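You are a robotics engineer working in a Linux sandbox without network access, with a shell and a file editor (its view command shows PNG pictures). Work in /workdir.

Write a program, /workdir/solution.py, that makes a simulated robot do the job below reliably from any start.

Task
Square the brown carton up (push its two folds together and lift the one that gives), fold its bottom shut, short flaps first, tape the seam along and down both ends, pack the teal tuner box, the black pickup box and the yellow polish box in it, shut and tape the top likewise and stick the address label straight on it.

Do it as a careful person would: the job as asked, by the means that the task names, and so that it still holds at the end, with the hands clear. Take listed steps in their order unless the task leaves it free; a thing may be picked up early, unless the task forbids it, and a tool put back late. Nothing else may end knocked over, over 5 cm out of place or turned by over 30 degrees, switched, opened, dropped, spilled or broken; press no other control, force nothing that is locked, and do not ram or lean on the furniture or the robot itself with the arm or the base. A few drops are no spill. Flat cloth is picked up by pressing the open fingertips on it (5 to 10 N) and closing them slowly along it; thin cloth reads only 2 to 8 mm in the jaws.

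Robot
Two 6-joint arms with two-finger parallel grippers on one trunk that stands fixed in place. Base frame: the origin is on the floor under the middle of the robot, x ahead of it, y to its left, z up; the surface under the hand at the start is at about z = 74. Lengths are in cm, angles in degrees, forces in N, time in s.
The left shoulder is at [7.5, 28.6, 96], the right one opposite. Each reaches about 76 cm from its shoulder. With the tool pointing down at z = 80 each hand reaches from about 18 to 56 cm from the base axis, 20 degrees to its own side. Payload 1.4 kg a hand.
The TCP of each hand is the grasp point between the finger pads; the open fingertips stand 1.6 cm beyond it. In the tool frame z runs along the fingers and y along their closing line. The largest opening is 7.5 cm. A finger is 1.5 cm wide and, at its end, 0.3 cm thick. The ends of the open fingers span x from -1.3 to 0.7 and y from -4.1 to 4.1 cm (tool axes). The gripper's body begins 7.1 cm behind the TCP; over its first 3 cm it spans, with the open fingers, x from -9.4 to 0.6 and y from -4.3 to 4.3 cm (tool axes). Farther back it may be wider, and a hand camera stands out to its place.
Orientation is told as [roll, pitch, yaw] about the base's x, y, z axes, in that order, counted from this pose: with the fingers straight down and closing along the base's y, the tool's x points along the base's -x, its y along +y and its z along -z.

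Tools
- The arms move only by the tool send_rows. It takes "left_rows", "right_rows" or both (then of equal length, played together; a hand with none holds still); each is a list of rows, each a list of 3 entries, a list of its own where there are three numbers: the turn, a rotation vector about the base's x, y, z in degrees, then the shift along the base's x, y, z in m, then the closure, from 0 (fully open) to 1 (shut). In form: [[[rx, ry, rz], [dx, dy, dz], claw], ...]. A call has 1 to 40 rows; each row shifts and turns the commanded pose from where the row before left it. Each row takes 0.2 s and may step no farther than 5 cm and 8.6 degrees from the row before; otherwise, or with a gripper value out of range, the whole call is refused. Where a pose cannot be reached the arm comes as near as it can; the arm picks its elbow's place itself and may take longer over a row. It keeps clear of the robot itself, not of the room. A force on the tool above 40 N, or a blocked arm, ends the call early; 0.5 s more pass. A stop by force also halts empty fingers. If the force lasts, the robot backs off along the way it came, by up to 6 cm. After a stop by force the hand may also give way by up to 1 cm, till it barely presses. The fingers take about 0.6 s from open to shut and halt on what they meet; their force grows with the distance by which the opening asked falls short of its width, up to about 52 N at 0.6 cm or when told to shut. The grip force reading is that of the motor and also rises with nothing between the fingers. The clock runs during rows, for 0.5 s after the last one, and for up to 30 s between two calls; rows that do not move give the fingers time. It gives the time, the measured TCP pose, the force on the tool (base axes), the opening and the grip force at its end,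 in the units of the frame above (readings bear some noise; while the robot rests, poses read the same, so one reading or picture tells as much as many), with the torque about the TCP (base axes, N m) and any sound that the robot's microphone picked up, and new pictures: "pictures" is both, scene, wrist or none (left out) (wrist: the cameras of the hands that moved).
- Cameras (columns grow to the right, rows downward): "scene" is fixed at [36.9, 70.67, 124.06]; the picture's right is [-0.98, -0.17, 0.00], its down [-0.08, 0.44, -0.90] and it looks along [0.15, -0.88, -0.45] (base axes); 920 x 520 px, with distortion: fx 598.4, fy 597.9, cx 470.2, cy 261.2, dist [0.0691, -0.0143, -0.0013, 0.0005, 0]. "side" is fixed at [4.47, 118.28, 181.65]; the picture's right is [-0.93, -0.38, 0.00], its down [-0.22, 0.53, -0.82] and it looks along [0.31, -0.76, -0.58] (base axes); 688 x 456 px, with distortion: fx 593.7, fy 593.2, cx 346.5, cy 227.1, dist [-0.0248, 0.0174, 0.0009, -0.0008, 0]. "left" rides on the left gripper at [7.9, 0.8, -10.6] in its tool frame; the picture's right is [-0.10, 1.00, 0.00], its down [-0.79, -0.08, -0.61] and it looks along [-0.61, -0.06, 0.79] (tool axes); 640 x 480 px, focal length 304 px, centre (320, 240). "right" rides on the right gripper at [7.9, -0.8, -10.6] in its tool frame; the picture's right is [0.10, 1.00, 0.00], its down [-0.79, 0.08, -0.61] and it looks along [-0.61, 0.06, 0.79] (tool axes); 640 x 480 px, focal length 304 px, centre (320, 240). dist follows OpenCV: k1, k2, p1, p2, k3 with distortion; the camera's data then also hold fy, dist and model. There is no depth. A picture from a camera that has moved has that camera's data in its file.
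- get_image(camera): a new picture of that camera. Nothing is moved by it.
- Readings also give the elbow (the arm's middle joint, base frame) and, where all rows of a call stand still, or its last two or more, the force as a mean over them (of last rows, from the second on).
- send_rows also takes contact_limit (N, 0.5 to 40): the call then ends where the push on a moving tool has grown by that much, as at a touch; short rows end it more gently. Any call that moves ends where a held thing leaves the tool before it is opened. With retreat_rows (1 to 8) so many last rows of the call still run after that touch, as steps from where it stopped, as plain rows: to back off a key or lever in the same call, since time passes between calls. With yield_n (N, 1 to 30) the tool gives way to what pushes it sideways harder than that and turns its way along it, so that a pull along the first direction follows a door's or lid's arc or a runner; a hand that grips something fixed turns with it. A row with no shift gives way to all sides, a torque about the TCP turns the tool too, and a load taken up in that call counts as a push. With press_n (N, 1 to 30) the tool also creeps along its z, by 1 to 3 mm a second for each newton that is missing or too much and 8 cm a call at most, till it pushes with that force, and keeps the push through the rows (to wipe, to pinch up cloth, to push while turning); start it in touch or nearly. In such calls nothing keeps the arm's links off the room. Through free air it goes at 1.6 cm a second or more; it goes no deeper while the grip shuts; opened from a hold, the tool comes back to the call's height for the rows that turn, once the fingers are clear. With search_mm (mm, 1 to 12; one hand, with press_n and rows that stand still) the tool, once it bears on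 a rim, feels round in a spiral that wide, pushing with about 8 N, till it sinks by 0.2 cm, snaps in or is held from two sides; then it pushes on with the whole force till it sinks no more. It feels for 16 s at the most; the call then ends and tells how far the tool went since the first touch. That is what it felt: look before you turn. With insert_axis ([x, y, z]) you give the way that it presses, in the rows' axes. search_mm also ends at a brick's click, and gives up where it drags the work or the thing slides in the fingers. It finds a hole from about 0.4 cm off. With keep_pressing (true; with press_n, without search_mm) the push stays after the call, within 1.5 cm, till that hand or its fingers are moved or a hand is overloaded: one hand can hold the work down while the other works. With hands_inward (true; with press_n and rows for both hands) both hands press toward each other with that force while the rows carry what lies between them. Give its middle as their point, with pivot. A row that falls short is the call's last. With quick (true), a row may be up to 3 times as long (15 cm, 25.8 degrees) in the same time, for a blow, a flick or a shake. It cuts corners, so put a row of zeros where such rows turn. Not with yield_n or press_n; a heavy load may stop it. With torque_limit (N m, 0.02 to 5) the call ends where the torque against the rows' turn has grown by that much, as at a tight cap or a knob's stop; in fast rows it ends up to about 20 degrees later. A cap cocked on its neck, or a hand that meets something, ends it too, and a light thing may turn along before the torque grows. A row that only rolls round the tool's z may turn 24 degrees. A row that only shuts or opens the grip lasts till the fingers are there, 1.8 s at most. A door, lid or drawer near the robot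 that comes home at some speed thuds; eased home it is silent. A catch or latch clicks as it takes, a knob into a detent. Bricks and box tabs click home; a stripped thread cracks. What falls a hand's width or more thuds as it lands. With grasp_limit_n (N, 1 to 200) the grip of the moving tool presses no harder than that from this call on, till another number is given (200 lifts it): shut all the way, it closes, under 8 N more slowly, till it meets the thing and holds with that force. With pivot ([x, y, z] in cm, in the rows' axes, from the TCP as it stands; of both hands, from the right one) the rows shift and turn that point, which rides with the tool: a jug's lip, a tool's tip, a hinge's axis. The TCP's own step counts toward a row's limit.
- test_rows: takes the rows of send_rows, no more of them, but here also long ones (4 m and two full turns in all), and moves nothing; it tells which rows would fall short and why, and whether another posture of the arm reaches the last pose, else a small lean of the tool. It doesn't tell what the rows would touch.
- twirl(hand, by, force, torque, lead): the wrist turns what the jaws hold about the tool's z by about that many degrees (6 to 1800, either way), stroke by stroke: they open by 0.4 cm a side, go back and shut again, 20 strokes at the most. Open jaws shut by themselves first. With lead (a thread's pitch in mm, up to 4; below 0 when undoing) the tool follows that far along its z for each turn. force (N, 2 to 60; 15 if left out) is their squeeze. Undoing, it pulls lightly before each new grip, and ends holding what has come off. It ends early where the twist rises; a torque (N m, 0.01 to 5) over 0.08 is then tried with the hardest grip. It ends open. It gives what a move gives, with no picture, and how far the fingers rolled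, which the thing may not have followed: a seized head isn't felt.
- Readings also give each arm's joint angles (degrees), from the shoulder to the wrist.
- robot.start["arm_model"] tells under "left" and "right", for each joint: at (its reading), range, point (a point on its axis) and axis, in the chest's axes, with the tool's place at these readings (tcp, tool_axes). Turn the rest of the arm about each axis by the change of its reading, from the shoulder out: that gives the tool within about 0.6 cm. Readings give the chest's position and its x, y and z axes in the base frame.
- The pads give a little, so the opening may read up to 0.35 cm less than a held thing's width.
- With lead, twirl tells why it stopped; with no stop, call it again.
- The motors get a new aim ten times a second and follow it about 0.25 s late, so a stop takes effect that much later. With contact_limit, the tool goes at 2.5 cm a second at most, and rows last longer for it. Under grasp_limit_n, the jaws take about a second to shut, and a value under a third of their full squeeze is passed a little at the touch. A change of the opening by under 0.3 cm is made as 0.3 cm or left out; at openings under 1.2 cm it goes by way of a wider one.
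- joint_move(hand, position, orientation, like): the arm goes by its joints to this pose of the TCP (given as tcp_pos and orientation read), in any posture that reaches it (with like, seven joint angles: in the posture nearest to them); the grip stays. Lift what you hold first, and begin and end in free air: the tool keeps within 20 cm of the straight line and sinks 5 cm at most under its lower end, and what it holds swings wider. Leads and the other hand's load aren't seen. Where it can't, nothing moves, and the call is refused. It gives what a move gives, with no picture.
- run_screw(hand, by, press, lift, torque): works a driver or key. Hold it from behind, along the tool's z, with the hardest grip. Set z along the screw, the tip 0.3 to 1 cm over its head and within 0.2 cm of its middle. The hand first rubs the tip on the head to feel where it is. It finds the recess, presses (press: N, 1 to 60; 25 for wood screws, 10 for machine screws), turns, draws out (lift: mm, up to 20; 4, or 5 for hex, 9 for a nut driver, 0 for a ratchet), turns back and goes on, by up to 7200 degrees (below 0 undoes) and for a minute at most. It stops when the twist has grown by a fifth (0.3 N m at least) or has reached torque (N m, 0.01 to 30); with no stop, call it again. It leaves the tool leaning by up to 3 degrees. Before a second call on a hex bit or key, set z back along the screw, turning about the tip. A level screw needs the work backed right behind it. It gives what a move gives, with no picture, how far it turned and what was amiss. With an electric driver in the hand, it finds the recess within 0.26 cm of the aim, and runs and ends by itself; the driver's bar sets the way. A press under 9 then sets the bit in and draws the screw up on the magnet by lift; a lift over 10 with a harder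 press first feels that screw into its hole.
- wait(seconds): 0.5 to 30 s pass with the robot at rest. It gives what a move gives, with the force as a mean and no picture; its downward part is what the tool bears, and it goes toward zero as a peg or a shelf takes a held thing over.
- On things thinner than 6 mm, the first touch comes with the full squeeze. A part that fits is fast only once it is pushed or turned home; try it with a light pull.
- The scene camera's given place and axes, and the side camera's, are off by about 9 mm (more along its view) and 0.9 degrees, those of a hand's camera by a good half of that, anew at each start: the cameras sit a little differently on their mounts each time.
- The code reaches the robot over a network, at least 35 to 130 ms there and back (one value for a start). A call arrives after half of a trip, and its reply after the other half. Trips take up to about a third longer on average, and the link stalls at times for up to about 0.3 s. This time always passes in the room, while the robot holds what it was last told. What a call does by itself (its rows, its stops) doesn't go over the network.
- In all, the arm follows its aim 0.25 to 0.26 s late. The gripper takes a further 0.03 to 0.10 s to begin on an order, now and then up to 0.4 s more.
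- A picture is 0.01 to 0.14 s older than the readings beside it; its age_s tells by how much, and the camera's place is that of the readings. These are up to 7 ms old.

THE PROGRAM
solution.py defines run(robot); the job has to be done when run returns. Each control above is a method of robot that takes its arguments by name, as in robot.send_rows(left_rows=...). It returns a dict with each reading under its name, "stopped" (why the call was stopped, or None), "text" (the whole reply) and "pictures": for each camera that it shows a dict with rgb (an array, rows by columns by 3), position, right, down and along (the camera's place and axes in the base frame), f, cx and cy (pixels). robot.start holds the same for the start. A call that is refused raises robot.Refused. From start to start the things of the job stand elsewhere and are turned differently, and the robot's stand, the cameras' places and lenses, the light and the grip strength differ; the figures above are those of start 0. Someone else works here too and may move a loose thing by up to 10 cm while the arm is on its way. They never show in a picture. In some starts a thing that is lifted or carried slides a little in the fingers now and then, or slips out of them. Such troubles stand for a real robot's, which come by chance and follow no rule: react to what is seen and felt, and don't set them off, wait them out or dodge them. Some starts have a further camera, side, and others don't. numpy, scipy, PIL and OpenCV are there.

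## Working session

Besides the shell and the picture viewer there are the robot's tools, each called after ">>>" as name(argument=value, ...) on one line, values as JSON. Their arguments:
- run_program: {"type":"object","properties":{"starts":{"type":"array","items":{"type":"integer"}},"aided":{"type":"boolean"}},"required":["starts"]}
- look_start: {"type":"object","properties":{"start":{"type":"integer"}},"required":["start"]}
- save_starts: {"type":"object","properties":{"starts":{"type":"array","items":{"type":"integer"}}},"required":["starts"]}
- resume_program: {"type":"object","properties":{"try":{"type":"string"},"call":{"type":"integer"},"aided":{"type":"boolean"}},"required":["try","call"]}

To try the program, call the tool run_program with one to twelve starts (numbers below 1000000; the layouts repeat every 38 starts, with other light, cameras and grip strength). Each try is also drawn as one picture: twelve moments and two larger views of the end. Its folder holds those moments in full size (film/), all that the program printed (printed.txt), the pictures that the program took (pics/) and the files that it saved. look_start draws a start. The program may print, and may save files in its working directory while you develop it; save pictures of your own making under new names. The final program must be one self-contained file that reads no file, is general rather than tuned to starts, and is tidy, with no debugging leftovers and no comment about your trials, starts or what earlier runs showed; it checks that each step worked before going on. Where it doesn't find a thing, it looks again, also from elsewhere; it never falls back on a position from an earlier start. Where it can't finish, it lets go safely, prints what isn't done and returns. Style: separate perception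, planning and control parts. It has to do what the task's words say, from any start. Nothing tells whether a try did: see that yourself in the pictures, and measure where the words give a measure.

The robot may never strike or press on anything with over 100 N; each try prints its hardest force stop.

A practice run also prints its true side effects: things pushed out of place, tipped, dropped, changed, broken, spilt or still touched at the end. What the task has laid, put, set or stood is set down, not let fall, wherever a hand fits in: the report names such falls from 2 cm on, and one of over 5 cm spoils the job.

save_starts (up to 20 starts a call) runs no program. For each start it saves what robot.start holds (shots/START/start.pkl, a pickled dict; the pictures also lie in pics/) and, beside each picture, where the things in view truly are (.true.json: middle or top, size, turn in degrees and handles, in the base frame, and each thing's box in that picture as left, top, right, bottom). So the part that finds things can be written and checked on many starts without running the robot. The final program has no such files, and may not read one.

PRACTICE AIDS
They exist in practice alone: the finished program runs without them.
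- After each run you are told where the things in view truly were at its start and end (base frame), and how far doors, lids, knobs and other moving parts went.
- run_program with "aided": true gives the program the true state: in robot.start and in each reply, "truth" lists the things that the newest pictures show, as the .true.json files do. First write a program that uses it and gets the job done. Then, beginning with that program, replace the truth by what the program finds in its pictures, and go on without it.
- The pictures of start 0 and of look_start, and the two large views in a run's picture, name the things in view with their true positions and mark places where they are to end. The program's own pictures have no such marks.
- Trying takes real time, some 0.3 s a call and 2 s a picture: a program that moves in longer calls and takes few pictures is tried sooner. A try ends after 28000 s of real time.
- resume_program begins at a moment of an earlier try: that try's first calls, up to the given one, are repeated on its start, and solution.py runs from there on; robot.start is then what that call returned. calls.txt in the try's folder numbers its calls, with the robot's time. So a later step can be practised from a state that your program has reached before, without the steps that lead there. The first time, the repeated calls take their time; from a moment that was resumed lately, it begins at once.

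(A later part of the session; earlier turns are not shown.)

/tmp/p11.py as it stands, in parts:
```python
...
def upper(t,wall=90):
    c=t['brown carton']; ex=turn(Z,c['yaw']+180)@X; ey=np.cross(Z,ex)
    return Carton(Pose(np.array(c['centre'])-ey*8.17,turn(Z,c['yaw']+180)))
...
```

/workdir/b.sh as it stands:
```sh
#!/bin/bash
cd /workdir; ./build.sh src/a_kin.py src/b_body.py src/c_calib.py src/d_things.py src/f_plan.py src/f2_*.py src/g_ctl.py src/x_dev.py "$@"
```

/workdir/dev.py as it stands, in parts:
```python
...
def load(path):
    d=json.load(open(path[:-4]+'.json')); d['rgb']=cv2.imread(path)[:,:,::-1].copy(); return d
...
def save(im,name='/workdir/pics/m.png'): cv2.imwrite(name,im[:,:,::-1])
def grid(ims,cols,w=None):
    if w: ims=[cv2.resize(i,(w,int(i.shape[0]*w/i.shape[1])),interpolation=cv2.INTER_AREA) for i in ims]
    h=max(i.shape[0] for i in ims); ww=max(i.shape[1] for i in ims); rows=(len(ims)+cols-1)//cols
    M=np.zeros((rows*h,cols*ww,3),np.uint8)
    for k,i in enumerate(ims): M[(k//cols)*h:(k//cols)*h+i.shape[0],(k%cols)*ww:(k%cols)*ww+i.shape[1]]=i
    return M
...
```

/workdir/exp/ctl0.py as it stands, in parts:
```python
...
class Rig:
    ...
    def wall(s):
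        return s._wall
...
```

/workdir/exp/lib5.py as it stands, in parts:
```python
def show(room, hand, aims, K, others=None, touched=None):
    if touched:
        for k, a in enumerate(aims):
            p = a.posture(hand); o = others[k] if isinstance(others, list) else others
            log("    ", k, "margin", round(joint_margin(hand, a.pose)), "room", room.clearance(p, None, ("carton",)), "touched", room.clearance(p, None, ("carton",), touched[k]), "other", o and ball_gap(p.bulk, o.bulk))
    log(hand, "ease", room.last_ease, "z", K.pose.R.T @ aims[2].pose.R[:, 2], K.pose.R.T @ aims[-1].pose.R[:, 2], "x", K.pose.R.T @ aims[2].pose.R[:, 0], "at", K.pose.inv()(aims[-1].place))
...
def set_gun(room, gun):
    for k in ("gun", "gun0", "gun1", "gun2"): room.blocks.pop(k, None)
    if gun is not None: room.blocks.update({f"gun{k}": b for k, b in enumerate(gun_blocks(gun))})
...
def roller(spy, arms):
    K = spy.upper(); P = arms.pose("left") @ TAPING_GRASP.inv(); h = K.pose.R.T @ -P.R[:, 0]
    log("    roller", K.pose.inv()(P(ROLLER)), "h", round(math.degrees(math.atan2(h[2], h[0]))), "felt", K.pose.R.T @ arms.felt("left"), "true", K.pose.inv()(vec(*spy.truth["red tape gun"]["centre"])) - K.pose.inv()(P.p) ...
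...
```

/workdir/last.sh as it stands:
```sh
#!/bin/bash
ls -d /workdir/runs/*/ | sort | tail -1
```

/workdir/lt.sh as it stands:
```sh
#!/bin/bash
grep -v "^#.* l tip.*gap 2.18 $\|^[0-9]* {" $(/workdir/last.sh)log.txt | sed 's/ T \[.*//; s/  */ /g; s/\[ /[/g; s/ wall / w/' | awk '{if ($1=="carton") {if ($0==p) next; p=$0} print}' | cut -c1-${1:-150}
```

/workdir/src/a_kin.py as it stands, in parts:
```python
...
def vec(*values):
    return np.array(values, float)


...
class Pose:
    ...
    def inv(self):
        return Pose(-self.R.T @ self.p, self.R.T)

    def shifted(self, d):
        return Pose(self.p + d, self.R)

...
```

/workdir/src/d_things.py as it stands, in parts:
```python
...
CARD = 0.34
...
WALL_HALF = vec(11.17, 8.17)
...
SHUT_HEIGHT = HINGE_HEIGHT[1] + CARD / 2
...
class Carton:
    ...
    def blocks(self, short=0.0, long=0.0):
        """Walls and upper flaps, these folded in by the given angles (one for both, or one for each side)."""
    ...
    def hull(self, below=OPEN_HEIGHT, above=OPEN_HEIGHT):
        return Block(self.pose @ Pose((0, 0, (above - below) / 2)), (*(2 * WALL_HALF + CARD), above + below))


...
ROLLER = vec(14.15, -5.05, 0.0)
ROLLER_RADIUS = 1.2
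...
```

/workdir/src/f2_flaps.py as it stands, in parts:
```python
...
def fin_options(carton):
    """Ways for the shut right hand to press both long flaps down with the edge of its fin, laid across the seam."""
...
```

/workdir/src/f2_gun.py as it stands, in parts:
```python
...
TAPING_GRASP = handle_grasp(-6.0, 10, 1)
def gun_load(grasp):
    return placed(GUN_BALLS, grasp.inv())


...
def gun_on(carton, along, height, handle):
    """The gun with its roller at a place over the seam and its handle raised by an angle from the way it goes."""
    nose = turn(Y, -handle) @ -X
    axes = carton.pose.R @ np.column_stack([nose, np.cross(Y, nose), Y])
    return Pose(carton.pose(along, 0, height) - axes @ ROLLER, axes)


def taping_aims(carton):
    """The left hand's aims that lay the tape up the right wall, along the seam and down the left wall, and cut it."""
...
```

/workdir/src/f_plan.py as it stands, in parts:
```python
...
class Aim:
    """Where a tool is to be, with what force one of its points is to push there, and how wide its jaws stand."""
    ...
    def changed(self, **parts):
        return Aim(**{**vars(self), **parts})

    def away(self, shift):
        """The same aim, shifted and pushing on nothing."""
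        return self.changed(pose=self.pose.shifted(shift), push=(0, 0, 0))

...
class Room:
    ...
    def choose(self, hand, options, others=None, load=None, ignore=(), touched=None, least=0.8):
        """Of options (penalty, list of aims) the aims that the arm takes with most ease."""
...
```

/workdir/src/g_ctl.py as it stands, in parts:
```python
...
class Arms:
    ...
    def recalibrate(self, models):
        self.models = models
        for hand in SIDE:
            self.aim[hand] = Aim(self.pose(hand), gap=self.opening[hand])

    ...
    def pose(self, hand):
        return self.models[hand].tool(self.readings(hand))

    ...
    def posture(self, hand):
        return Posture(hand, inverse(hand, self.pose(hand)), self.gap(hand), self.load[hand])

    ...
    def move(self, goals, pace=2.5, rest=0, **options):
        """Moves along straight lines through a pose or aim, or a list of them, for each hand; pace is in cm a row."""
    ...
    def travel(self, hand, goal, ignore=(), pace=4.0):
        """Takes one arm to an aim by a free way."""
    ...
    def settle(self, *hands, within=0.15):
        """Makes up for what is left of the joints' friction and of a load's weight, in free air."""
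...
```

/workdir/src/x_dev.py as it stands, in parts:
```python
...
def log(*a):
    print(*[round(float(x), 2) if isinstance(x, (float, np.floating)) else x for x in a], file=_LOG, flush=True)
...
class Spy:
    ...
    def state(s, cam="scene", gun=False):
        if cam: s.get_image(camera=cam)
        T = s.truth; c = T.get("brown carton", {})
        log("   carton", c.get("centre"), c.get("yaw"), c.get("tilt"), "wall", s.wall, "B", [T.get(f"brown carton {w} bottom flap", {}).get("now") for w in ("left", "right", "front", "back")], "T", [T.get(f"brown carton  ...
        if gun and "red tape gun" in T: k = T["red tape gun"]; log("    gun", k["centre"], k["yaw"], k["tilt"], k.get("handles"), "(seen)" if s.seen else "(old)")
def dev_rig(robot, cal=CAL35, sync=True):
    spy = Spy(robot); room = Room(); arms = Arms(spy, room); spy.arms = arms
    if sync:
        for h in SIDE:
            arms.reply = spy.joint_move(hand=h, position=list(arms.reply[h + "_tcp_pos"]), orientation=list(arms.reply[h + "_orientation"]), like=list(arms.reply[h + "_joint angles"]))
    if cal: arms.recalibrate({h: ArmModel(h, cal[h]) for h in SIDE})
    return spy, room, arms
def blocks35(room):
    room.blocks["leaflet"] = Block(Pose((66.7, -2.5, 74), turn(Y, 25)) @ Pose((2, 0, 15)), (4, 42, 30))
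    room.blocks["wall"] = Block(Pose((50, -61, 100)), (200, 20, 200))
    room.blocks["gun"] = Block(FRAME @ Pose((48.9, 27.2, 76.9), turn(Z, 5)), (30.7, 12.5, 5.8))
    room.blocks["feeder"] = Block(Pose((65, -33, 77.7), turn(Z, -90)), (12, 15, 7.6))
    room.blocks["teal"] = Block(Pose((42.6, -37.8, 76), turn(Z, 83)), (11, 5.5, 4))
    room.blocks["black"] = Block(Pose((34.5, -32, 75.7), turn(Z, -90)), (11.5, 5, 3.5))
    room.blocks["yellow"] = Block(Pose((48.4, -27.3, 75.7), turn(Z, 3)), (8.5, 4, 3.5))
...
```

View /tmp/m.png

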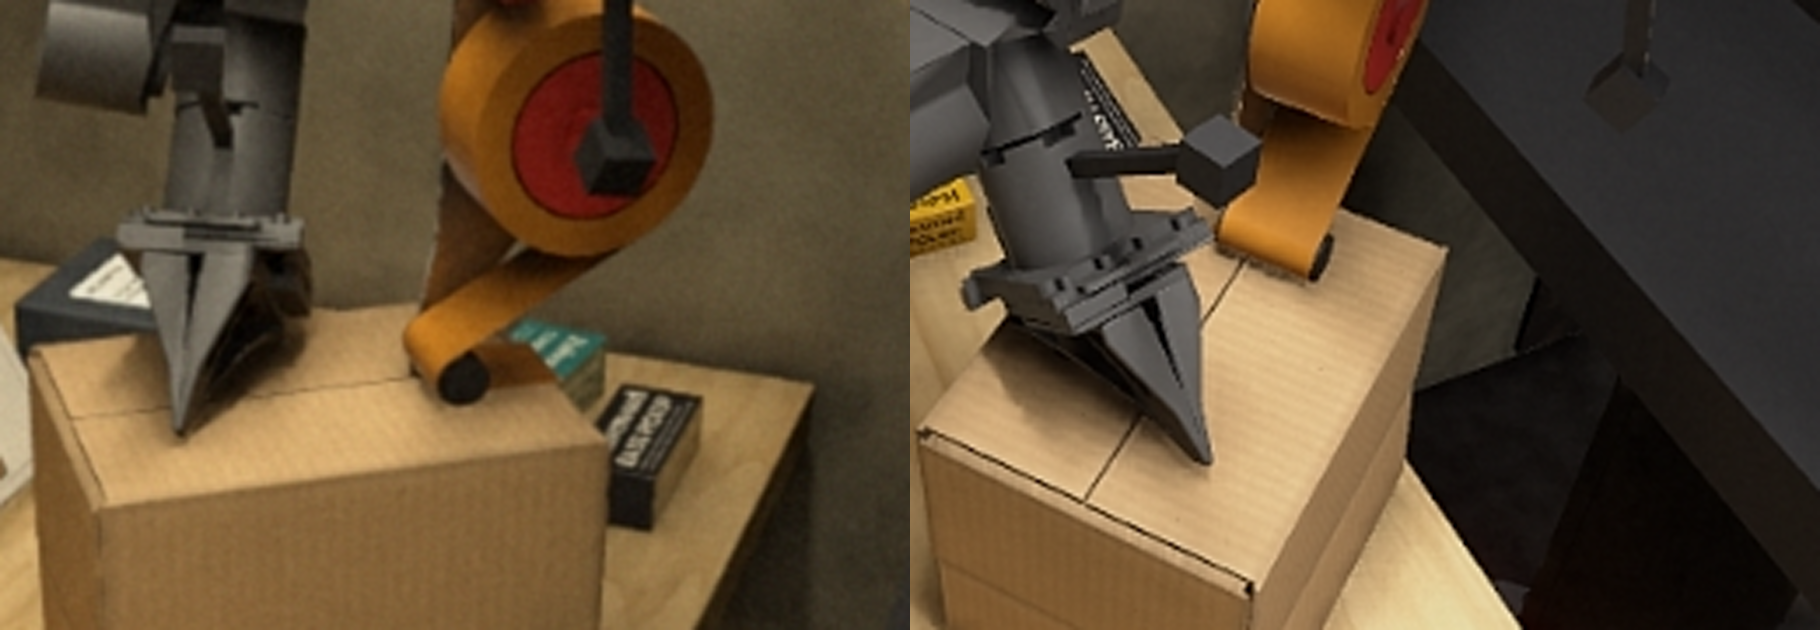

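```bash
cd /workdir && grep "l tip" runs/058*/log.txt | tail -17 | cut -c1-90 | sed 's/.*\] F/F/' | tr '\n' ' '; cat > exp/e31.py <<'E'
def run(robot):
    spy, room, arms = dev_rig(robot); blocks35(room); set_gun(room, None)
    arms.opening["left"] = 0; arms.recalibrate(arms.models)
    arms.load["left"] = gun_load(TAPING_GRASP); arms.weight["left"] = (3.0, TAPING_GRASP.inv()(0.5, -1, 0))
    spy.state(); K = spy.upper(); room.blocks["carton"] = K.hull(above=5.5)
    T = taping_aims(K); Lp = [t.posture("left", arms.load["left"]) for t in T]
    H = room.choose("right", fin_options(K), Lp[7], ignore=("carton",), least=0); show(room, "right", H, K)
    side = H[-1].changed(pose=H[-1].pose.shifted(-K.pose.R[:, 1] * 7 - K.pose.R[:, 0] * 3), push=-Z * 14)
    arms.move({"right": H[-2:]}, pace=0.8); spy.state(); K = spy.upper()
    ey, ex = K.pose.R[:, 1], K.pose.R[:, 0]
    T = [t.changed(pose=t.pose.shifted(ey * np.interp(k, (4, 8), (3.3, 0)))) for k, t in enumerate(taping_aims(K))]
    arms.travel("left", T[0].away(ey * 1.5), pace=3); arms.move({"left": T[1]}); arms.settle("left"); spy.state(); roller(spy, arms)
    for f in (3, 4.5, 6, 7.5, 9, 11, 13):
        arms.move({"left": T[2].changed(push=ex * f)}, pace=0.7, rest=4); log("PUSH", f); roller(spy, arms)
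        if "heard" in arms.reply: break
    for k, t in enumerate(T[3:], 3):
        arms.move({"left": t}, pace=0.7); log("station", k); spy.state("scene" if k in (4, 7, 10, 14, 16) else None); roller(spy, arms)
        if k == 7:
            spy.state("side"); arms.move({"right": H[-1].away(Z * 1.5)}, pace=1.2); spy.state(); arms.move({"right": [side.away(Z * 1.5), side]}, pace=1.2); spy.state(); spy.state("right")
    arms.move({"left": T[-1].away(ex * 4)}, pace=0.7); spy.state(); spy.state("side"); roller(spy, arms)
E
./b.sh exp/lib5.py exp/e31.py && GAP=2.18 python3 mock.py runs/054_start35
```

```text
F [ 1. -2. -4.] gap 2.18  F [-3. -2. -6.] gap 2.18  F [-3. -2. -7.] gap 2.18  F [-2.  3. -7.] gap 2.18  F [ 0. -0. -6.] gap 2.18  F [ 1. -4. -1.] gap 2.18  F [-2.  1.  1.] gap 2.18  F [-4. -1.  0.] gap 2.18  F [-5. -0. -1.] gap 2.18  F [-3.  0.  3.] gap 2.18  F [-6. -0. -6.] gap 2.18  F [ 1.  1. -2.] gap 2.18  F [ 2.  2. -3.] gap 2.18  F [ 0.  3. -2.] gap 2.18  F [11.  3. -4.] gap 2.18  F [ 8.  4. -0.] gap 2.18  F [-6. -1. -5.] gap 2.18  mock ok; robot time 64 cpu 2
```

>>> resume_program(try="runs/054_start35", call=151, aided=true)

```text
start 35: the program ran to its end; ended at 276 s after 47 calls; force stops 0; side effects: post carton back bottom is still touched; post gun is still touched; picture: runs/060_start35/film.png
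truly, at the start (base frame, cm): brown carton middle [46.5, 5.5, 74.2], turned -90.0 degrees; teal tuner box middle [42.6, -37.8, 76.0], turned 83.0 degrees; brown carton inside top [42.0, 5.5, 82.3], turned -90.0 degrees; black pickup box middle [34.5, -32.0, 75.7], turned -90.0 degrees; yellow polish box middle [48.4, -27.3, 75.7], turned 3.0 degrees; address label middle [63.5, -33.0, 81.5], turned -90.0 degrees; brown carton front bottom flap middle [37.4, 5.5, 74.2], turned to 0.0 degrees (shut 90.0, open 0.0); brown carton left bottom flap middle [37.8, 8.5, 74.8], turned to 0.0 degrees (shut 90.0, open 0.0); brown carton back bottom flap middle [37.4, -10.5, 75.1], turned to 0.0 degrees (shut 90.0, open 0.0); brown carton left wall middle [46.5, 8.5, 74.8], turned to 2.0 degrees (shut 90.0, open 0.0); brown carton back wall middle [46.5, -10.5, 75.1], turned to 178.0 degrees (shut 90.0, open 0.0); brown carton back top flap middle [55.6, -10.5, 75.1], turned to 0.0 degrees (shut 90.0, open 0.0); brown carton left top flap middle [55.2, 8.5, 74.8], turned to 0.0 degrees (shut 90.0, open 0.0); brown carton front top flap middle [55.6, 5.5, 74.2], turned to 0.0 degrees (shut 90.0, open 0.0); red tape gun middle [48.9, 27.2, 76.9], turned 5.0 degrees; label feeder middle [66.1, -33.0, 77.7], turned -90.0 degrees
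truly, at the end (base frame, cm): brown carton middle [37.7, 7.3, 87.1], turned -144.0 degrees; teal tuner box middle [42.6, -37.8, 76.0], turned 83.0 degrees; brown carton inside top [42.5, 0.7, 91.6], turned -144.0 degrees; black pickup box middle [34.5, -32.0, 75.7], turned -90.0 degrees; yellow polish box middle [48.5, -28.6, 75.7], turned -1.0 degrees; address label middle [63.5, -33.0, 81.5], turned -90.0 degrees; brown carton back bottom flap middle [44.9, -2.7, 92.2], turned to 90.3 degrees (shut 90.0, open 0.0); brown carton left bottom flap middle [48.2, 4.9, 91.8], turned to 90.0 degrees (shut 90.0, open 0.0); brown carton back wall middle [47.3, -5.9, 87.1], turned to 90.3 degrees (shut 90.0, open 0.0); red tape gun middle [57.1, 11.4, 101.8], turned -141.0 degrees; brown carton front bottom flap middle [40.1, 4.0, 92.2], turned to 90.2 degrees (shut 90.0, open 0.0); brown carton right bottom flap middle [36.7, -3.5, 91.8], turned to 90.0 degrees (shut 90.0, open 0.0); brown carton left wall middle [51.5, 7.3, 87.1], turned to 89.7 degrees (shut 90.0, open 0.0); brown carton right wall middle [33.4, -5.9, 87.1], turned to 89.7 degrees (shut 90.0, open 0.0); brown carton left top flap middle [51.4, 7.2, 78.4], turned to 1.1 degrees (shut 90.0, open 0.0); brown carton front top flap middle [37.7, 7.2, 78.0], turned to 1.9 degrees (shut 90.0, open 0.0)
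truly, parts that move: brown carton front bottom flap turns from 90 (shut) to 0 (open) degrees: 0 at the start, 0 to 90.3 on the way, 90.2 at the end; brown carton left bottom flap turns from 90 (shut) to 0 (open) degrees: 0 at the start, 0 to 90 on the way, 90 at the end; brown carton back bottom flap turns from 90 (shut) to 0 (open) degrees: 0 at the start, 0 to 90.3 on the way, 90.3 at the end; brown carton left wall turns from 90 (shut) to 0 (open) degrees: 2 at the start, 2 to 90 on the way, 89.7 at the end; brown carton back wall turns from 90 (shut) to 0 (open) degrees: 178 at the start, 90 to 178 on the way, 90.3 at the end; brown carton back top flap turns from 90 (shut) to 0 (open) degrees: 0 at the start, 0 to 0 on the way, 0 at the end; brown carton left top flap turns from 90 (shut) to 0 (open) degrees: 0 at the start, 0 to 1.1 on the way, 1.1 at the end; brown carton front top flap turns from 90 (shut) to 0 (open) degrees: 0 at the start, -3.6 to 1.9 on the way, 1.9 at the end
```

```bash
cd /workdir && ./lt.sh | sed 's/ true .*//' | tr '\n' '|' | sed 's/station/\nS/g; s/PUSH/\nP/g'; P=$(./last.sh)pics; python3 - <<E
exec(open('/workdir/dev.py').read())
S=sorted(glob.glob('$P/*scene.png')); D=sorted(glob.glob('$P/*side.png'))
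ims=[load(s)['rgb'][130:400,300:700] for s in S[-7:-6]+S[-5:]]+[load(s)['rgb'][130:400,150:550] for s in D]+[load(glob.glob('$P/*right.png')[0])['rgb'][:432]]
save(grid(ims,3,600),'/tmp/m.png')
E
```

```text
 carton [36.7, 5.8, 87.1] -143.1 90 w90.0 B [89.1, 89.1, 79.2, 78.9]|right ease 1.43 z [0.29 0.62 -0.73] [0.29 0.62 -0.73] x [0.31 0.66 0.68] at [7. 2.6 5.27]|#4 t215 r tip [45.27 5.18 91.59] [-1. 37. -80.] F [-2. 0. 27.] gap 0.0 | carton [37.2, 5.5, 87.1] -143.1 90 w89.8 B [90.0, 90.0, 90.3, 89.7]| carton [37.3, 5.4, 87.1] -143.1 90 w89.7 B [90.0, 90.0, 90.3, 90.0]| roller [-13.05 3.41 -0.68] h 88 felt [0.07 -0.55 -0.45]|
P 3| roller [-12.24 3.4 -0.58] h 88 felt [2.76 0.12 0.25]|
P 4.5| roller [-12.05 3.36 -0.58] h 88 felt [3.81 2.58 3.06]|
P 6| roller [-11.97 3.31 -0.57] h 89 felt [4.99 3.12 3.52]|
P 7.5| roller [-11.85 3.43 -0.64] h 89 felt [6.01 5.3 6.25]|
P 9| roller [-11.6 3.3 -0.54] h 89 felt [7.26 3.81 4.23]|#18 t240 l tip [30.11 -8.52 106.8 ] [-2. -80. -49.] F [-6. -5. -6.] gap 2.21 |
P 11| roller [-11.26 3.4 -0.49] h 90 felt [9.27 0.94 0.83]|#19 t242 l tip [30.4 -8.26 106.78] [5. -80. -55.] F [-6. -8. -2.] gap 2.21 |
P 13| roller [-11.02 3.48 -0.45] h 91 felt [10.2 1.93 1.68]|
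S 3| carton [38.3, 5.8, 87.1] -145.1 90 w89.7 B [90.0, 90.0, 90.3, 90.3]| roller [-11.92 2.79 4.35] h 90 felt [2.91 -2.21 -2.08]|
S 4| roller [-11.03 2.91 6.65] h 92 felt [1.87 -5.27 -5.78]|
S 5| roller [-10.22 2.75 7.1 ] h 91 felt [0.2 -1.64 -1.74]|
S 6| roller [-8.38 2.19 6.36] h 90 felt [0.61 -0.81 -3.23]| ['heard: rip']|
S 7| roller [-5.02 1.31 6.18] h 84 felt [0.7 0.03 -8.62]|#28 t251 r tip [45.53 6.08 94.59] [0. 42. -78.] F [-7. -2. -1.] gap 0.0 | carton [37.9, 6.3, 87.1] -145.1 90 w89.7 B [90.0, 90.0, 90.3, 90.3]|#30 t254 r tip [47.24 -1.88 92.13] [-1. 40. -79.] F [1. -2. 16.] gap 0.0 | carton [37.8, 6.4, 87.1] -145.1 90 w89.7 B [90.0, 90.0, 90.3, 90.3]| ['heard: rip, rip']|
S 8| carton [37.8, 6.5, 87.1] -145.1 90 w89.7 B [90.0, 90.0, 90.3, 90.3]| roller [0.29 -0.61 6.16] h 71 felt [-0.03 -1.82 -9.12]| ['heard: rip, rip']|
S 9| roller [7.27 -1.23 6.08] h 55 felt [-0.53 -0.51 -6.97]| ['heard: rip, rip']|
S 10| roller [12.75 -1.1 4.99] h 45 felt [-1.4 -1.17 -2.9 ]|
S 11| roller [14.27 -0.55 4.89] h 41 felt [-1.97 -1.99 -1.18]|
S 12| roller [12.61 -0.05 2.91] h 38 felt [-1.48 -1.08 -0.55]|
S 13| roller [12.37 -0.01 1.61] h 39 felt [-3.95 -1.67 -1.34]|
S 14| carton [37.8, 6.5, 87.1] -145.1 90 w89.7 B [90.0, 90.0, 90.2, 90.3]| roller [12.25 -0.13 -1. ] h 39 felt [-2.81 -0.38 -0.34]| ['heard: snap']|
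S 15| roller [12.54 -0.17 -0.91] h 52 felt [-4.12 -1.25 -2.6 ]|
S 16| roller [13.43 -0.71 -0.25] h 65 felt [-4.86 -1.49 -5.92]| roller [16.34 -0.13 -0.3 ] h 63 felt [-0.89 -1.19 -2.21]|
```

View /tmp/m.png

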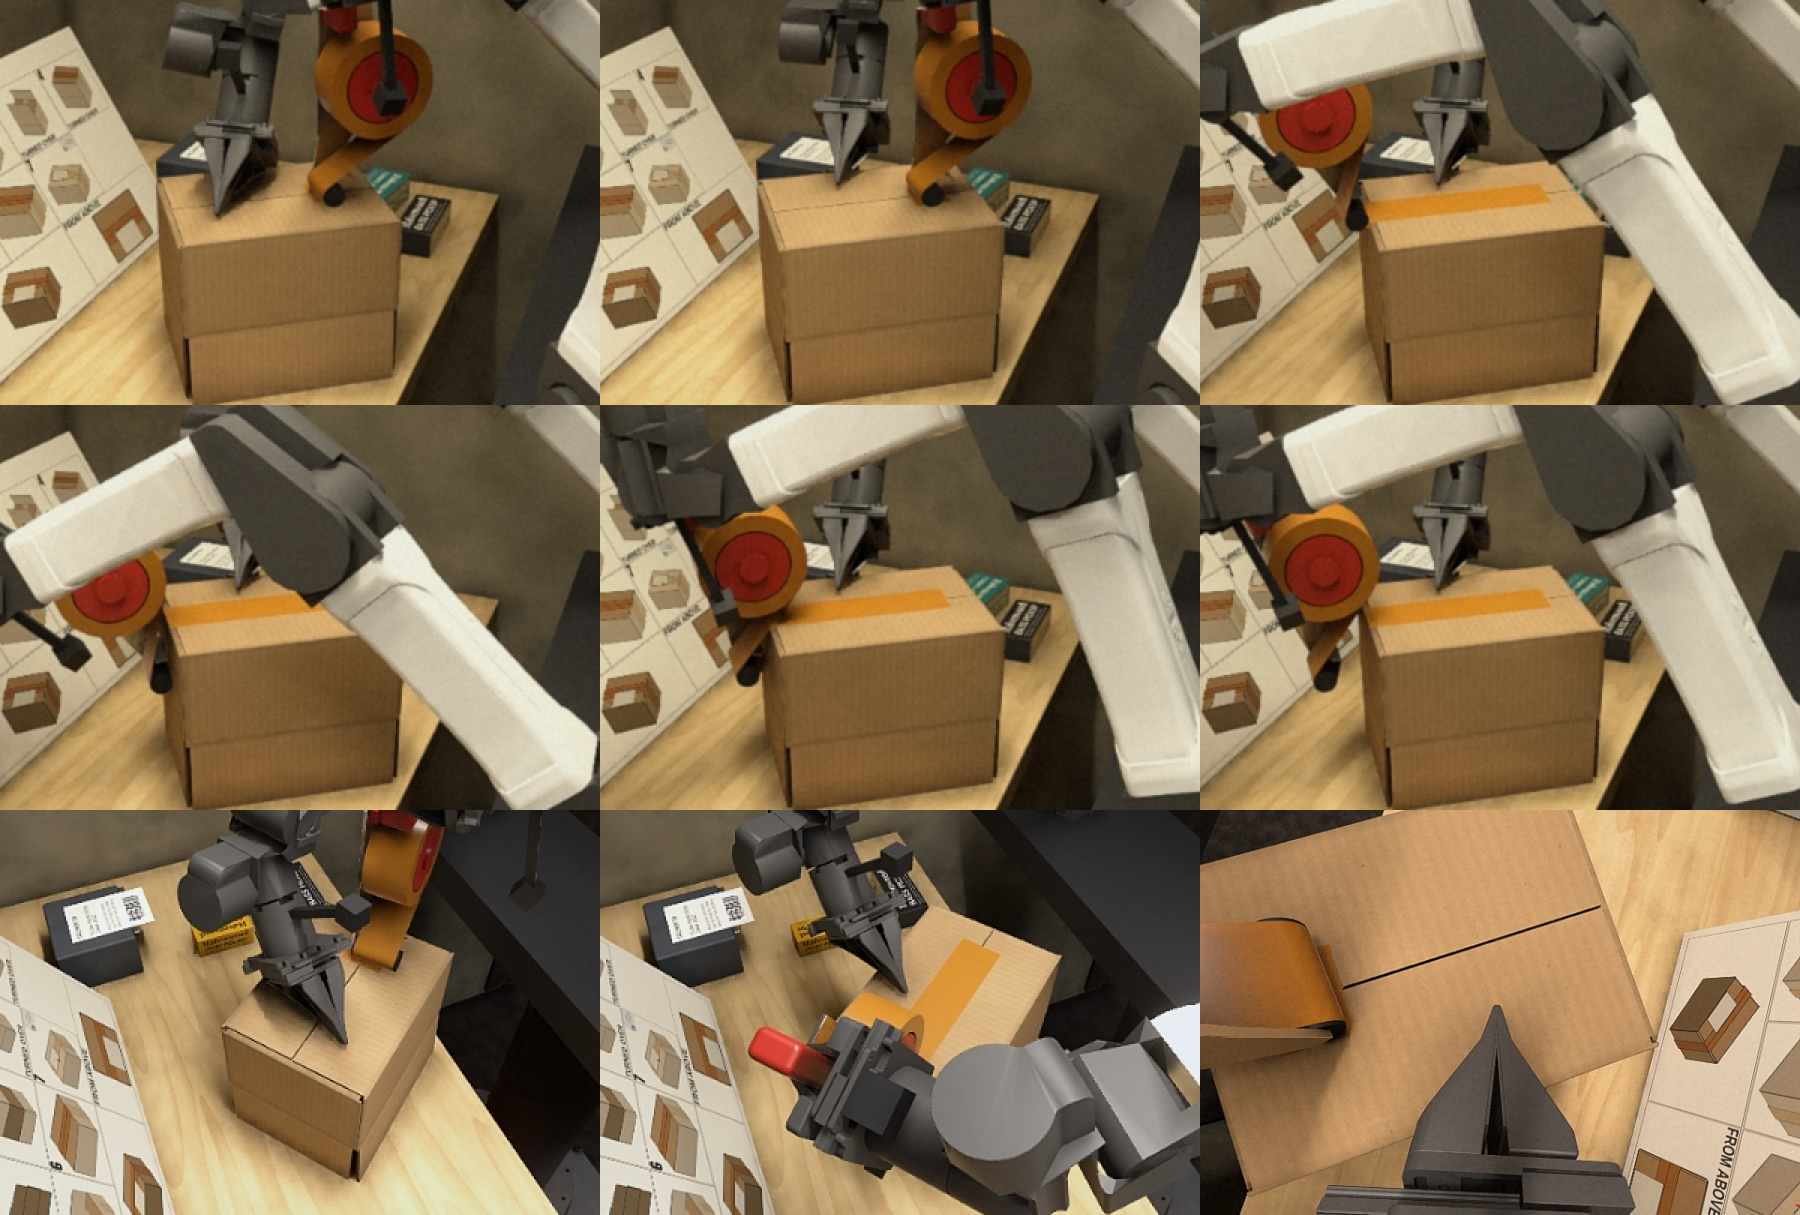

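```bash
cd /workdir && P=$(./last.sh)pics; python3 - <<E
exec(open('/workdir/dev.py').read())
S=sorted(glob.glob('$P/*scene.png')); F=cv2.imread('$P/../film.png')[:,:,::-1]; print(F.shape)
ims=[cv2.resize(load(s)['rgb'][220:370,370:500],None,fx=4.5,fy=4.5,interpolation=cv2.INTER_CUBIC) for s in (S[-4],S[-1])]+[cv2.resize(F[600:1000,690:1230],None,fx=1.2,fy=1.2)]
save(grid(ims,3),'/tmp/m.png')
E
grep -A1 "l tip" runs/060*/log.txt | grep "l tip\|heard" | tail -22 | cut -c1-100
```

```text
(1000, 1280, 3)
#18 t240 l tip [ 30.11  -8.52 106.8 ] [ -2. -80. -49.] F [-6. -5. -6.] gap 2.21 
#19 t242 l tip [ 30.4   -8.26 106.78] [  5. -80. -55.] F [-6. -8. -2.] gap 2.21 
#20 t244 l tip [ 30.01  -8.78 111.67] [ -1. -81. -50.] F [-2. -1. -8.] gap 2.18 
#21 t245 l tip [ 30.24  -8.5  113.88] [  9. -81. -60.] F [ 0.  0. -6.] gap 2.18 
#23 t246 l tip [ 31.32  -8.47 114.3 ] [  7. -80. -58.] F [-2.  2. -6.] gap 2.18 
#24 t247 l tip [ 33.58  -7.88 113.59] [  1. -79. -53.] F [-2.  1. -2.] gap 2.18 
#25 t250 l tip [ 38.59  -5.27 113.67] [-30. -78. -22.] F [-4.  1. -0.] gap 2.18 
     ['heard: rip']
#33 t257 l tip [ 46.92  -0.04 113.44] [-64. -69.  11.] F [-4.  0. -0.] gap 2.18 
     ['heard: rip, rip']
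#34 t262 l tip [ 57.15   7.29 111.58] [-79. -54.  24.] F [-5.  0. -1.] gap 2.18 
     ['heard: rip, rip']
#35 t265 l tip [ 63.92  12.52 108.65] [-83. -44.  27.] F [-5. -1. -5.] gap 2.18 
     ['heard: rip, rip']
#37 t266 l tip [ 65.79  14.1  107.81] [-83. -41.  26.] F [-7. -0. -6.] gap 2.18 
#38 t268 l tip [ 65.05  13.55 105.15] [-83. -38.  24.] F [-9.  0. -4.] gap 2.18 
#39 t269 l tip [ 64.77  13.4  103.92] [-83. -38.  24.] F [ 3.  2. -2.] gap 2.18 
#40 t270 l tip [ 64.67  13.19 101.37] [-83. -38.  24.] F [ 2.  2. -2.] gap 2.18 
#42 t272 l tip [ 61.78  11.19 104.17] [-79. -51.  22.] F [ 9.  3. -1.] gap 2.18 
     ['heard: snap']
#43 t274 l tip [ 59.1    9.01 106.61] [-74. -64.  18.] F [ 8.  4. -0.] gap 2.18 
#45 t276 l tip [ 61.91  11.22 106.33] [-73. -62.  17.] F [-6. -0. -4.] gap 2.18 
```

View /tmp/m.png

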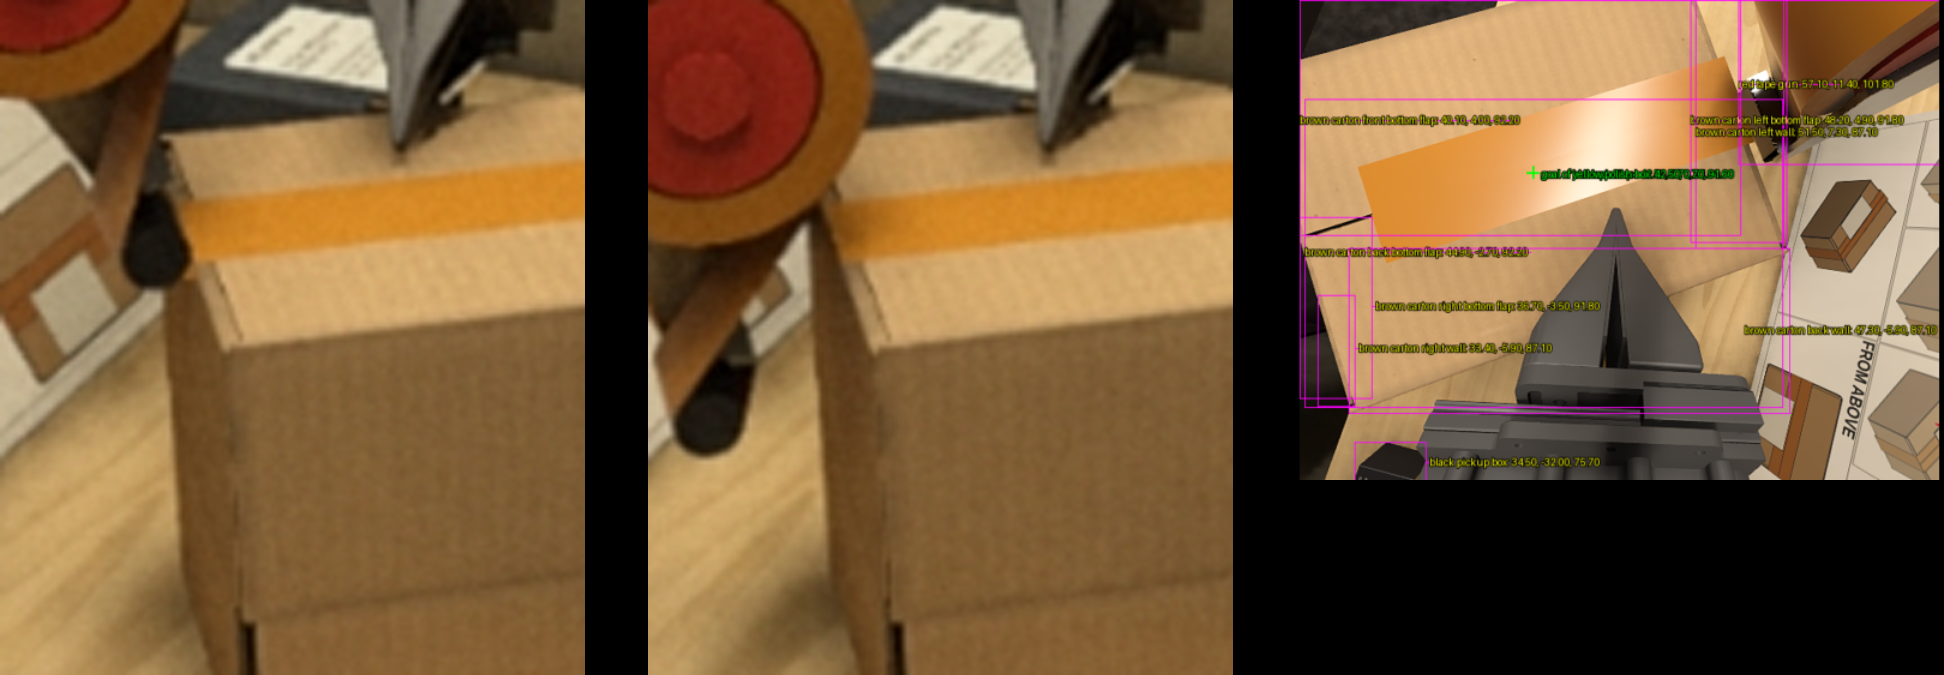

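```bash
cd /workdir
cat > exp/e31.py <<'E'
def run(robot):
    spy, room, arms = dev_rig(robot); blocks35(room); set_gun(room, None)
    arms.opening["left"] = 0; arms.recalibrate(arms.models)
    arms.load["left"] = gun_load(TAPING_GRASP); arms.weight["left"] = (3.0, TAPING_GRASP.inv()(0.5, -1, 0))
    spy.state(); K = spy.upper(); room.blocks["carton"] = K.hull(above=5.5)
    r = arms.aim["right"].changed(point=vec(-1.3, 0, 1.6)); arms.move({"right": r.changed(push=-Z * 18)}, pace=0.8)
    ey, ex = K.pose.R[:, 1], K.pose.R[:, 0]; end, top = WALL_HALF[0] + CARD / 2 + ROLLER_RADIUS, SHUT_HEIGHT + ROLLER_RADIUS
    def at(x, z, fx, fz, h, y=0): return Aim(gun_on(K, x, z, h).shifted(ey * y) @ TAPING_GRASP, ex * fx + Z * fz, TAPING_GRASP.inv()(ROLLER), 0)
    arms.move({"left": [at(end + 1, 4.5, 0, 0, 36), at(end + 0.3, 3.8, 0, 0, 36)]}, pace=0.8)
    for f in (2, 3, 4, 5, 6, 8, 10):
        arms.move({"left": at(end, 3.8, -f, 0, 36)}, pace=0.7, rest=3); log("PUSH", f); roller(spy, arms)
        if "heard" in arms.reply: break
    for z in (3, 2, 1, 0, -1, -2, -3):
        arms.move({"left": at(end, z, -f - 2, 0, 36)}, pace=0.7); log("station", z); spy.state(None); roller(spy, arms)
    spy.state()
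    for h in (41, 46, 51):
        arms.move({"left": at(end, z, -4, 0, h)}, pace=0.7); log("station h", h); roller(spy, arms)
    arms.move({"left": [at(end + 3, z, 0, 0, 45), at(end + 3, top + 2, 0, 0, 45), at(0, top + 2, 0, 0, 70), at(-9.8, top + 2, 0, 0, 88, 2.8), at(-9.8, top, 0, 0, 88, 2.8)]}, pace=1.5); spy.state()
    for y in (2.8, 2.4, 2.0, 1.6, 1.2, 0.8):
        arms.move({"left": [at(-9.8, top + 0.6, 0, 0, 88, y), at(-9.8, top, 0, 0, 88, y), at(-9.8, top, 0, -10, 88, y)]}, pace=0.8, rest=2); log("PUSH y", y); roller(spy, arms)
        if "heard" in arms.reply: break
        arms.move({"left": at(-9.8, top + 0.6, 0, 0, 88, y)})
    arms.move({"left": at(-9.8, top + 8, 0, 0, 88, y)}); spy.state(); spy.state("right")
E
./b.sh exp/lib5.py exp/e31.py && GAP=2.18 python3 mock.py runs/060_start35 35; sed -n 185,188p runs/060*/calls.txt
```

```text
mock ok; robot time 28 cpu 0
185 261.7 s send_rows
186 264.8 s send_rows
187 264.9 s get_image
188 266.4 s send_rows
```

>>> resume_program(try="runs/060_start35", call=188, aided=true)

```text
start 35: the program ran to its end; ended at 317 s after 39 calls; force stops 0; side effects: post carton back bottom is still touched; post gun is still touched; picture: runs/061_start35/film.png
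truly, at the start (base frame, cm): brown carton middle [46.5, 5.5, 74.2], turned -90.0 degrees; teal tuner box middle [42.6, -37.8, 76.0], turned 83.0 degrees; brown carton inside top [42.0, 5.5, 82.3], turned -90.0 degrees; black pickup box middle [34.5, -32.0, 75.7], turned -90.0 degrees; yellow polish box middle [48.4, -27.3, 75.7], turned 3.0 degrees; address label middle [63.5, -33.0, 81.5], turned -90.0 degrees; brown carton front bottom flap middle [37.4, 5.5, 74.2], turned to 0.0 degrees (shut 90.0, open 0.0); brown carton left bottom flap middle [37.8, 8.5, 74.8], turned to 0.0 degrees (shut 90.0, open 0.0); brown carton back bottom flap middle [37.4, -10.5, 75.1], turned to 0.0 degrees (shut 90.0, open 0.0); brown carton left wall middle [46.5, 8.5, 74.8], turned to 2.0 degrees (shut 90.0, open 0.0); brown carton back wall middle [46.5, -10.5, 75.1], turned to 178.0 degrees (shut 90.0, open 0.0); brown carton back top flap middle [55.6, -10.5, 75.1], turned to 0.0 degrees (shut 90.0, open 0.0); brown carton left top flap middle [55.2, 8.5, 74.8], turned to 0.0 degrees (shut 90.0, open 0.0); brown carton front top flap middle [55.6, 5.5, 74.2], turned to 0.0 degrees (shut 90.0, open 0.0); red tape gun middle [48.9, 27.2, 76.9], turned 5.0 degrees; label feeder middle [66.1, -33.0, 77.7], turned -90.0 degrees
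truly, at the end (base frame, cm): brown carton middle [37.5, 7.2, 87.1], turned -144.0 degrees; teal tuner box middle [42.6, -37.8, 76.0], turned 83.0 degrees; brown carton inside top [42.3, 0.6, 91.6], turned -144.0 degrees; black pickup box middle [34.5, -32.0, 75.7], turned -90.0 degrees; yellow polish box middle [48.5, -28.6, 75.7], turned -1.0 degrees; address label middle [63.5, -33.0, 81.5], turned -90.0 degrees; brown carton back bottom flap middle [44.7, -2.8, 92.2], turned to 90.3 degrees (shut 90.0, open 0.0); brown carton left bottom flap middle [48.0, 4.8, 91.8], turned to 90.0 degrees (shut 90.0, open 0.0); brown carton back wall middle [47.1, -6.1, 87.1], turned to 90.3 degrees (shut 90.0, open 0.0); red tape gun middle [29.8, -6.6, 114.9], turned 133.0 degrees; brown carton front bottom flap middle [39.9, 3.9, 92.2], turned to 90.1 degrees (shut 90.0, open 0.0); brown carton right bottom flap middle [36.6, -3.7, 91.8], turned to 90.0 degrees (shut 90.0, open 0.0); brown carton left wall middle [51.3, 7.2, 87.1], turned to 89.7 degrees (shut 90.0, open 0.0); brown carton right wall middle [33.3, -6.1, 87.1], turned to 89.7 degrees (shut 90.0, open 0.0); brown carton left top flap middle [51.3, 7.1, 78.4], turned to 1.0 degrees (shut 90.0, open 0.0); brown carton front top flap middle [37.5, 7.2, 78.0], turned to 0.0 degrees (shut 90.0, open 0.0)
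truly, parts that move: brown carton front bottom flap turns from 90 (shut) to 0 (open) degrees: 0 at the start, 0 to 90.3 on the way, 90.1 at the end; brown carton left bottom flap turns from 90 (shut) to 0 (open) degrees: 0 at the start, 0 to 90 on the way, 90 at the end; brown carton back bottom flap turns from 90 (shut) to 0 (open) degrees: 0 at the start, 0 to 90.3 on the way, 90.3 at the end; brown carton left wall turns from 90 (shut) to 0 (open) degrees: 2 at the start, 2 to 90 on the way, 89.7 at the end; brown carton back wall turns from 90 (shut) to 0 (open) degrees: 178 at the start, 90 to 178 on the way, 90.3 at the end; brown carton back top flap turns from 90 (shut) to 0 (open) degrees: 0 at the start, 0 to 0 on the way, 0 at the end; brown carton left top flap turns from 90 (shut) to 0 (open) degrees: 0 at the start, 0 to 1.1 on the way, 1 at the end; brown carton front top flap turns from 90 (shut) to 0 (open) degrees: 0 at the start, -3.9 to 1.4 on the way, 0 at the end
```

```bash
cd /workdir && ./lt.sh | sed 's/ true .*//' | tr '\n' '|' | sed 's/station/\nS/g; s/PUSH/\nP/g'; P=$(./last.sh)pics; python3 - <<E
exec(open('/workdir/dev.py').read())
S=sorted(glob.glob('$P/*scene.png'))
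ims=[cv2.resize(load(s)['rgb'][170:370,370:620],None,fx=2.5,fy=2.5,interpolation=cv2.INTER_CUBIC) for s in S[-3:]]
save(grid(ims,3),'/tmp/m.png')
E
```

```text
 carton [37.6, 6.4, 87.1] -145.1 90 w89.7 B [90.0, 90.0, 90.1, 90.3]|#4 t270 r tip [47.01 -1.74 92.01] [-2. 40. -79.] F [2. 1. 19.] gap 0.0 |
P 2| roller [12.55 0.12 3.51] h 36 felt [-1.16 0.11 1.82]|
P 3| roller [12.48 0.11 3.51] h 36 felt [-1.89 0.43 1.92]|
P 4| roller [12.41 0.05 3.62] h 37 felt [-2.53 0.93 2.01]|
P 5| roller [12.25 0.08 3.83] h 36 felt [-3.58 0.83 1.55]| ['heard: rip']|
P 6| roller [12.22 0.07 3.84] h 36 felt [-4.39 1.13 1.63]| ['heard: rip']|
S 3| roller [12.1 0.17 3.35] h 36 felt [-7.14 0.5 0.53]|
S 2| roller [12.07 0.19 2.4 ] h 36 felt [-6.92 0.63 0.82]| ['heard: rip']|
S 1| roller [12.05 0.21 1.29] h 36 felt [-6.91 0.53 0.84]|
S 0| carton [37.6, 6.4, 87.1] -145.1 90 w89.7 B [90.0, 90.0, 90.0, 90.3]| roller [11.99 0.14 0.23] h 36 felt [-5.98 1.42 1.77]|
S -1| roller [12.01 0.23 -0.78] h 36 felt [-6.59 0.7 1.26]|
S -2| roller [12.01 0.23 -1.8 ] h 36 felt [-6.57 0.72 1.28]|
S -3| roller [12.04 0.21 -2.77] h 36 felt [-6.78 0.63 1.01]|
S h 41| roller [12.23 0.18 -3.16] h 41 felt [-2.77 0.1 2.01]|
S h 46| roller [12.46 -0.06 -2.88] h 45 felt [-4.28 0.49 -1.09]|
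S h 51| roller [13.15 -0.37 -2.75] h 52 felt [-5.15 0.48 -1.98]| ['heard: snap']|
P y 2.8| roller [-9.58 2.91 6.28] h 89 felt [-0.92 3.94 -5.54]|
P y 2.4| roller [-9.41 2.39 6.33] h 89 felt [-0.63 1.63 -8.69]|
P y 2.0| roller [-9.36 2.04 6.2 ] h 89 felt [-0.96 3.57 -6.17]|
P y 1.6| roller [-9.34 1.69 6.34] h 89 felt [-0.5 -0.18 -10.74]|
P y 1.2| roller [-9.39 1.11 6.26] h 89 felt [-1.17 5.06 -4.64]|
P y 0.8| roller [-9.34 0.94 6.32] h 89 felt [-0.67 1.73 -8.26]| carton [37.6, 6.4, 87.1] -145.1 90 w89.7 B [90.0, 90.0, 90.1, 90.3]|
```

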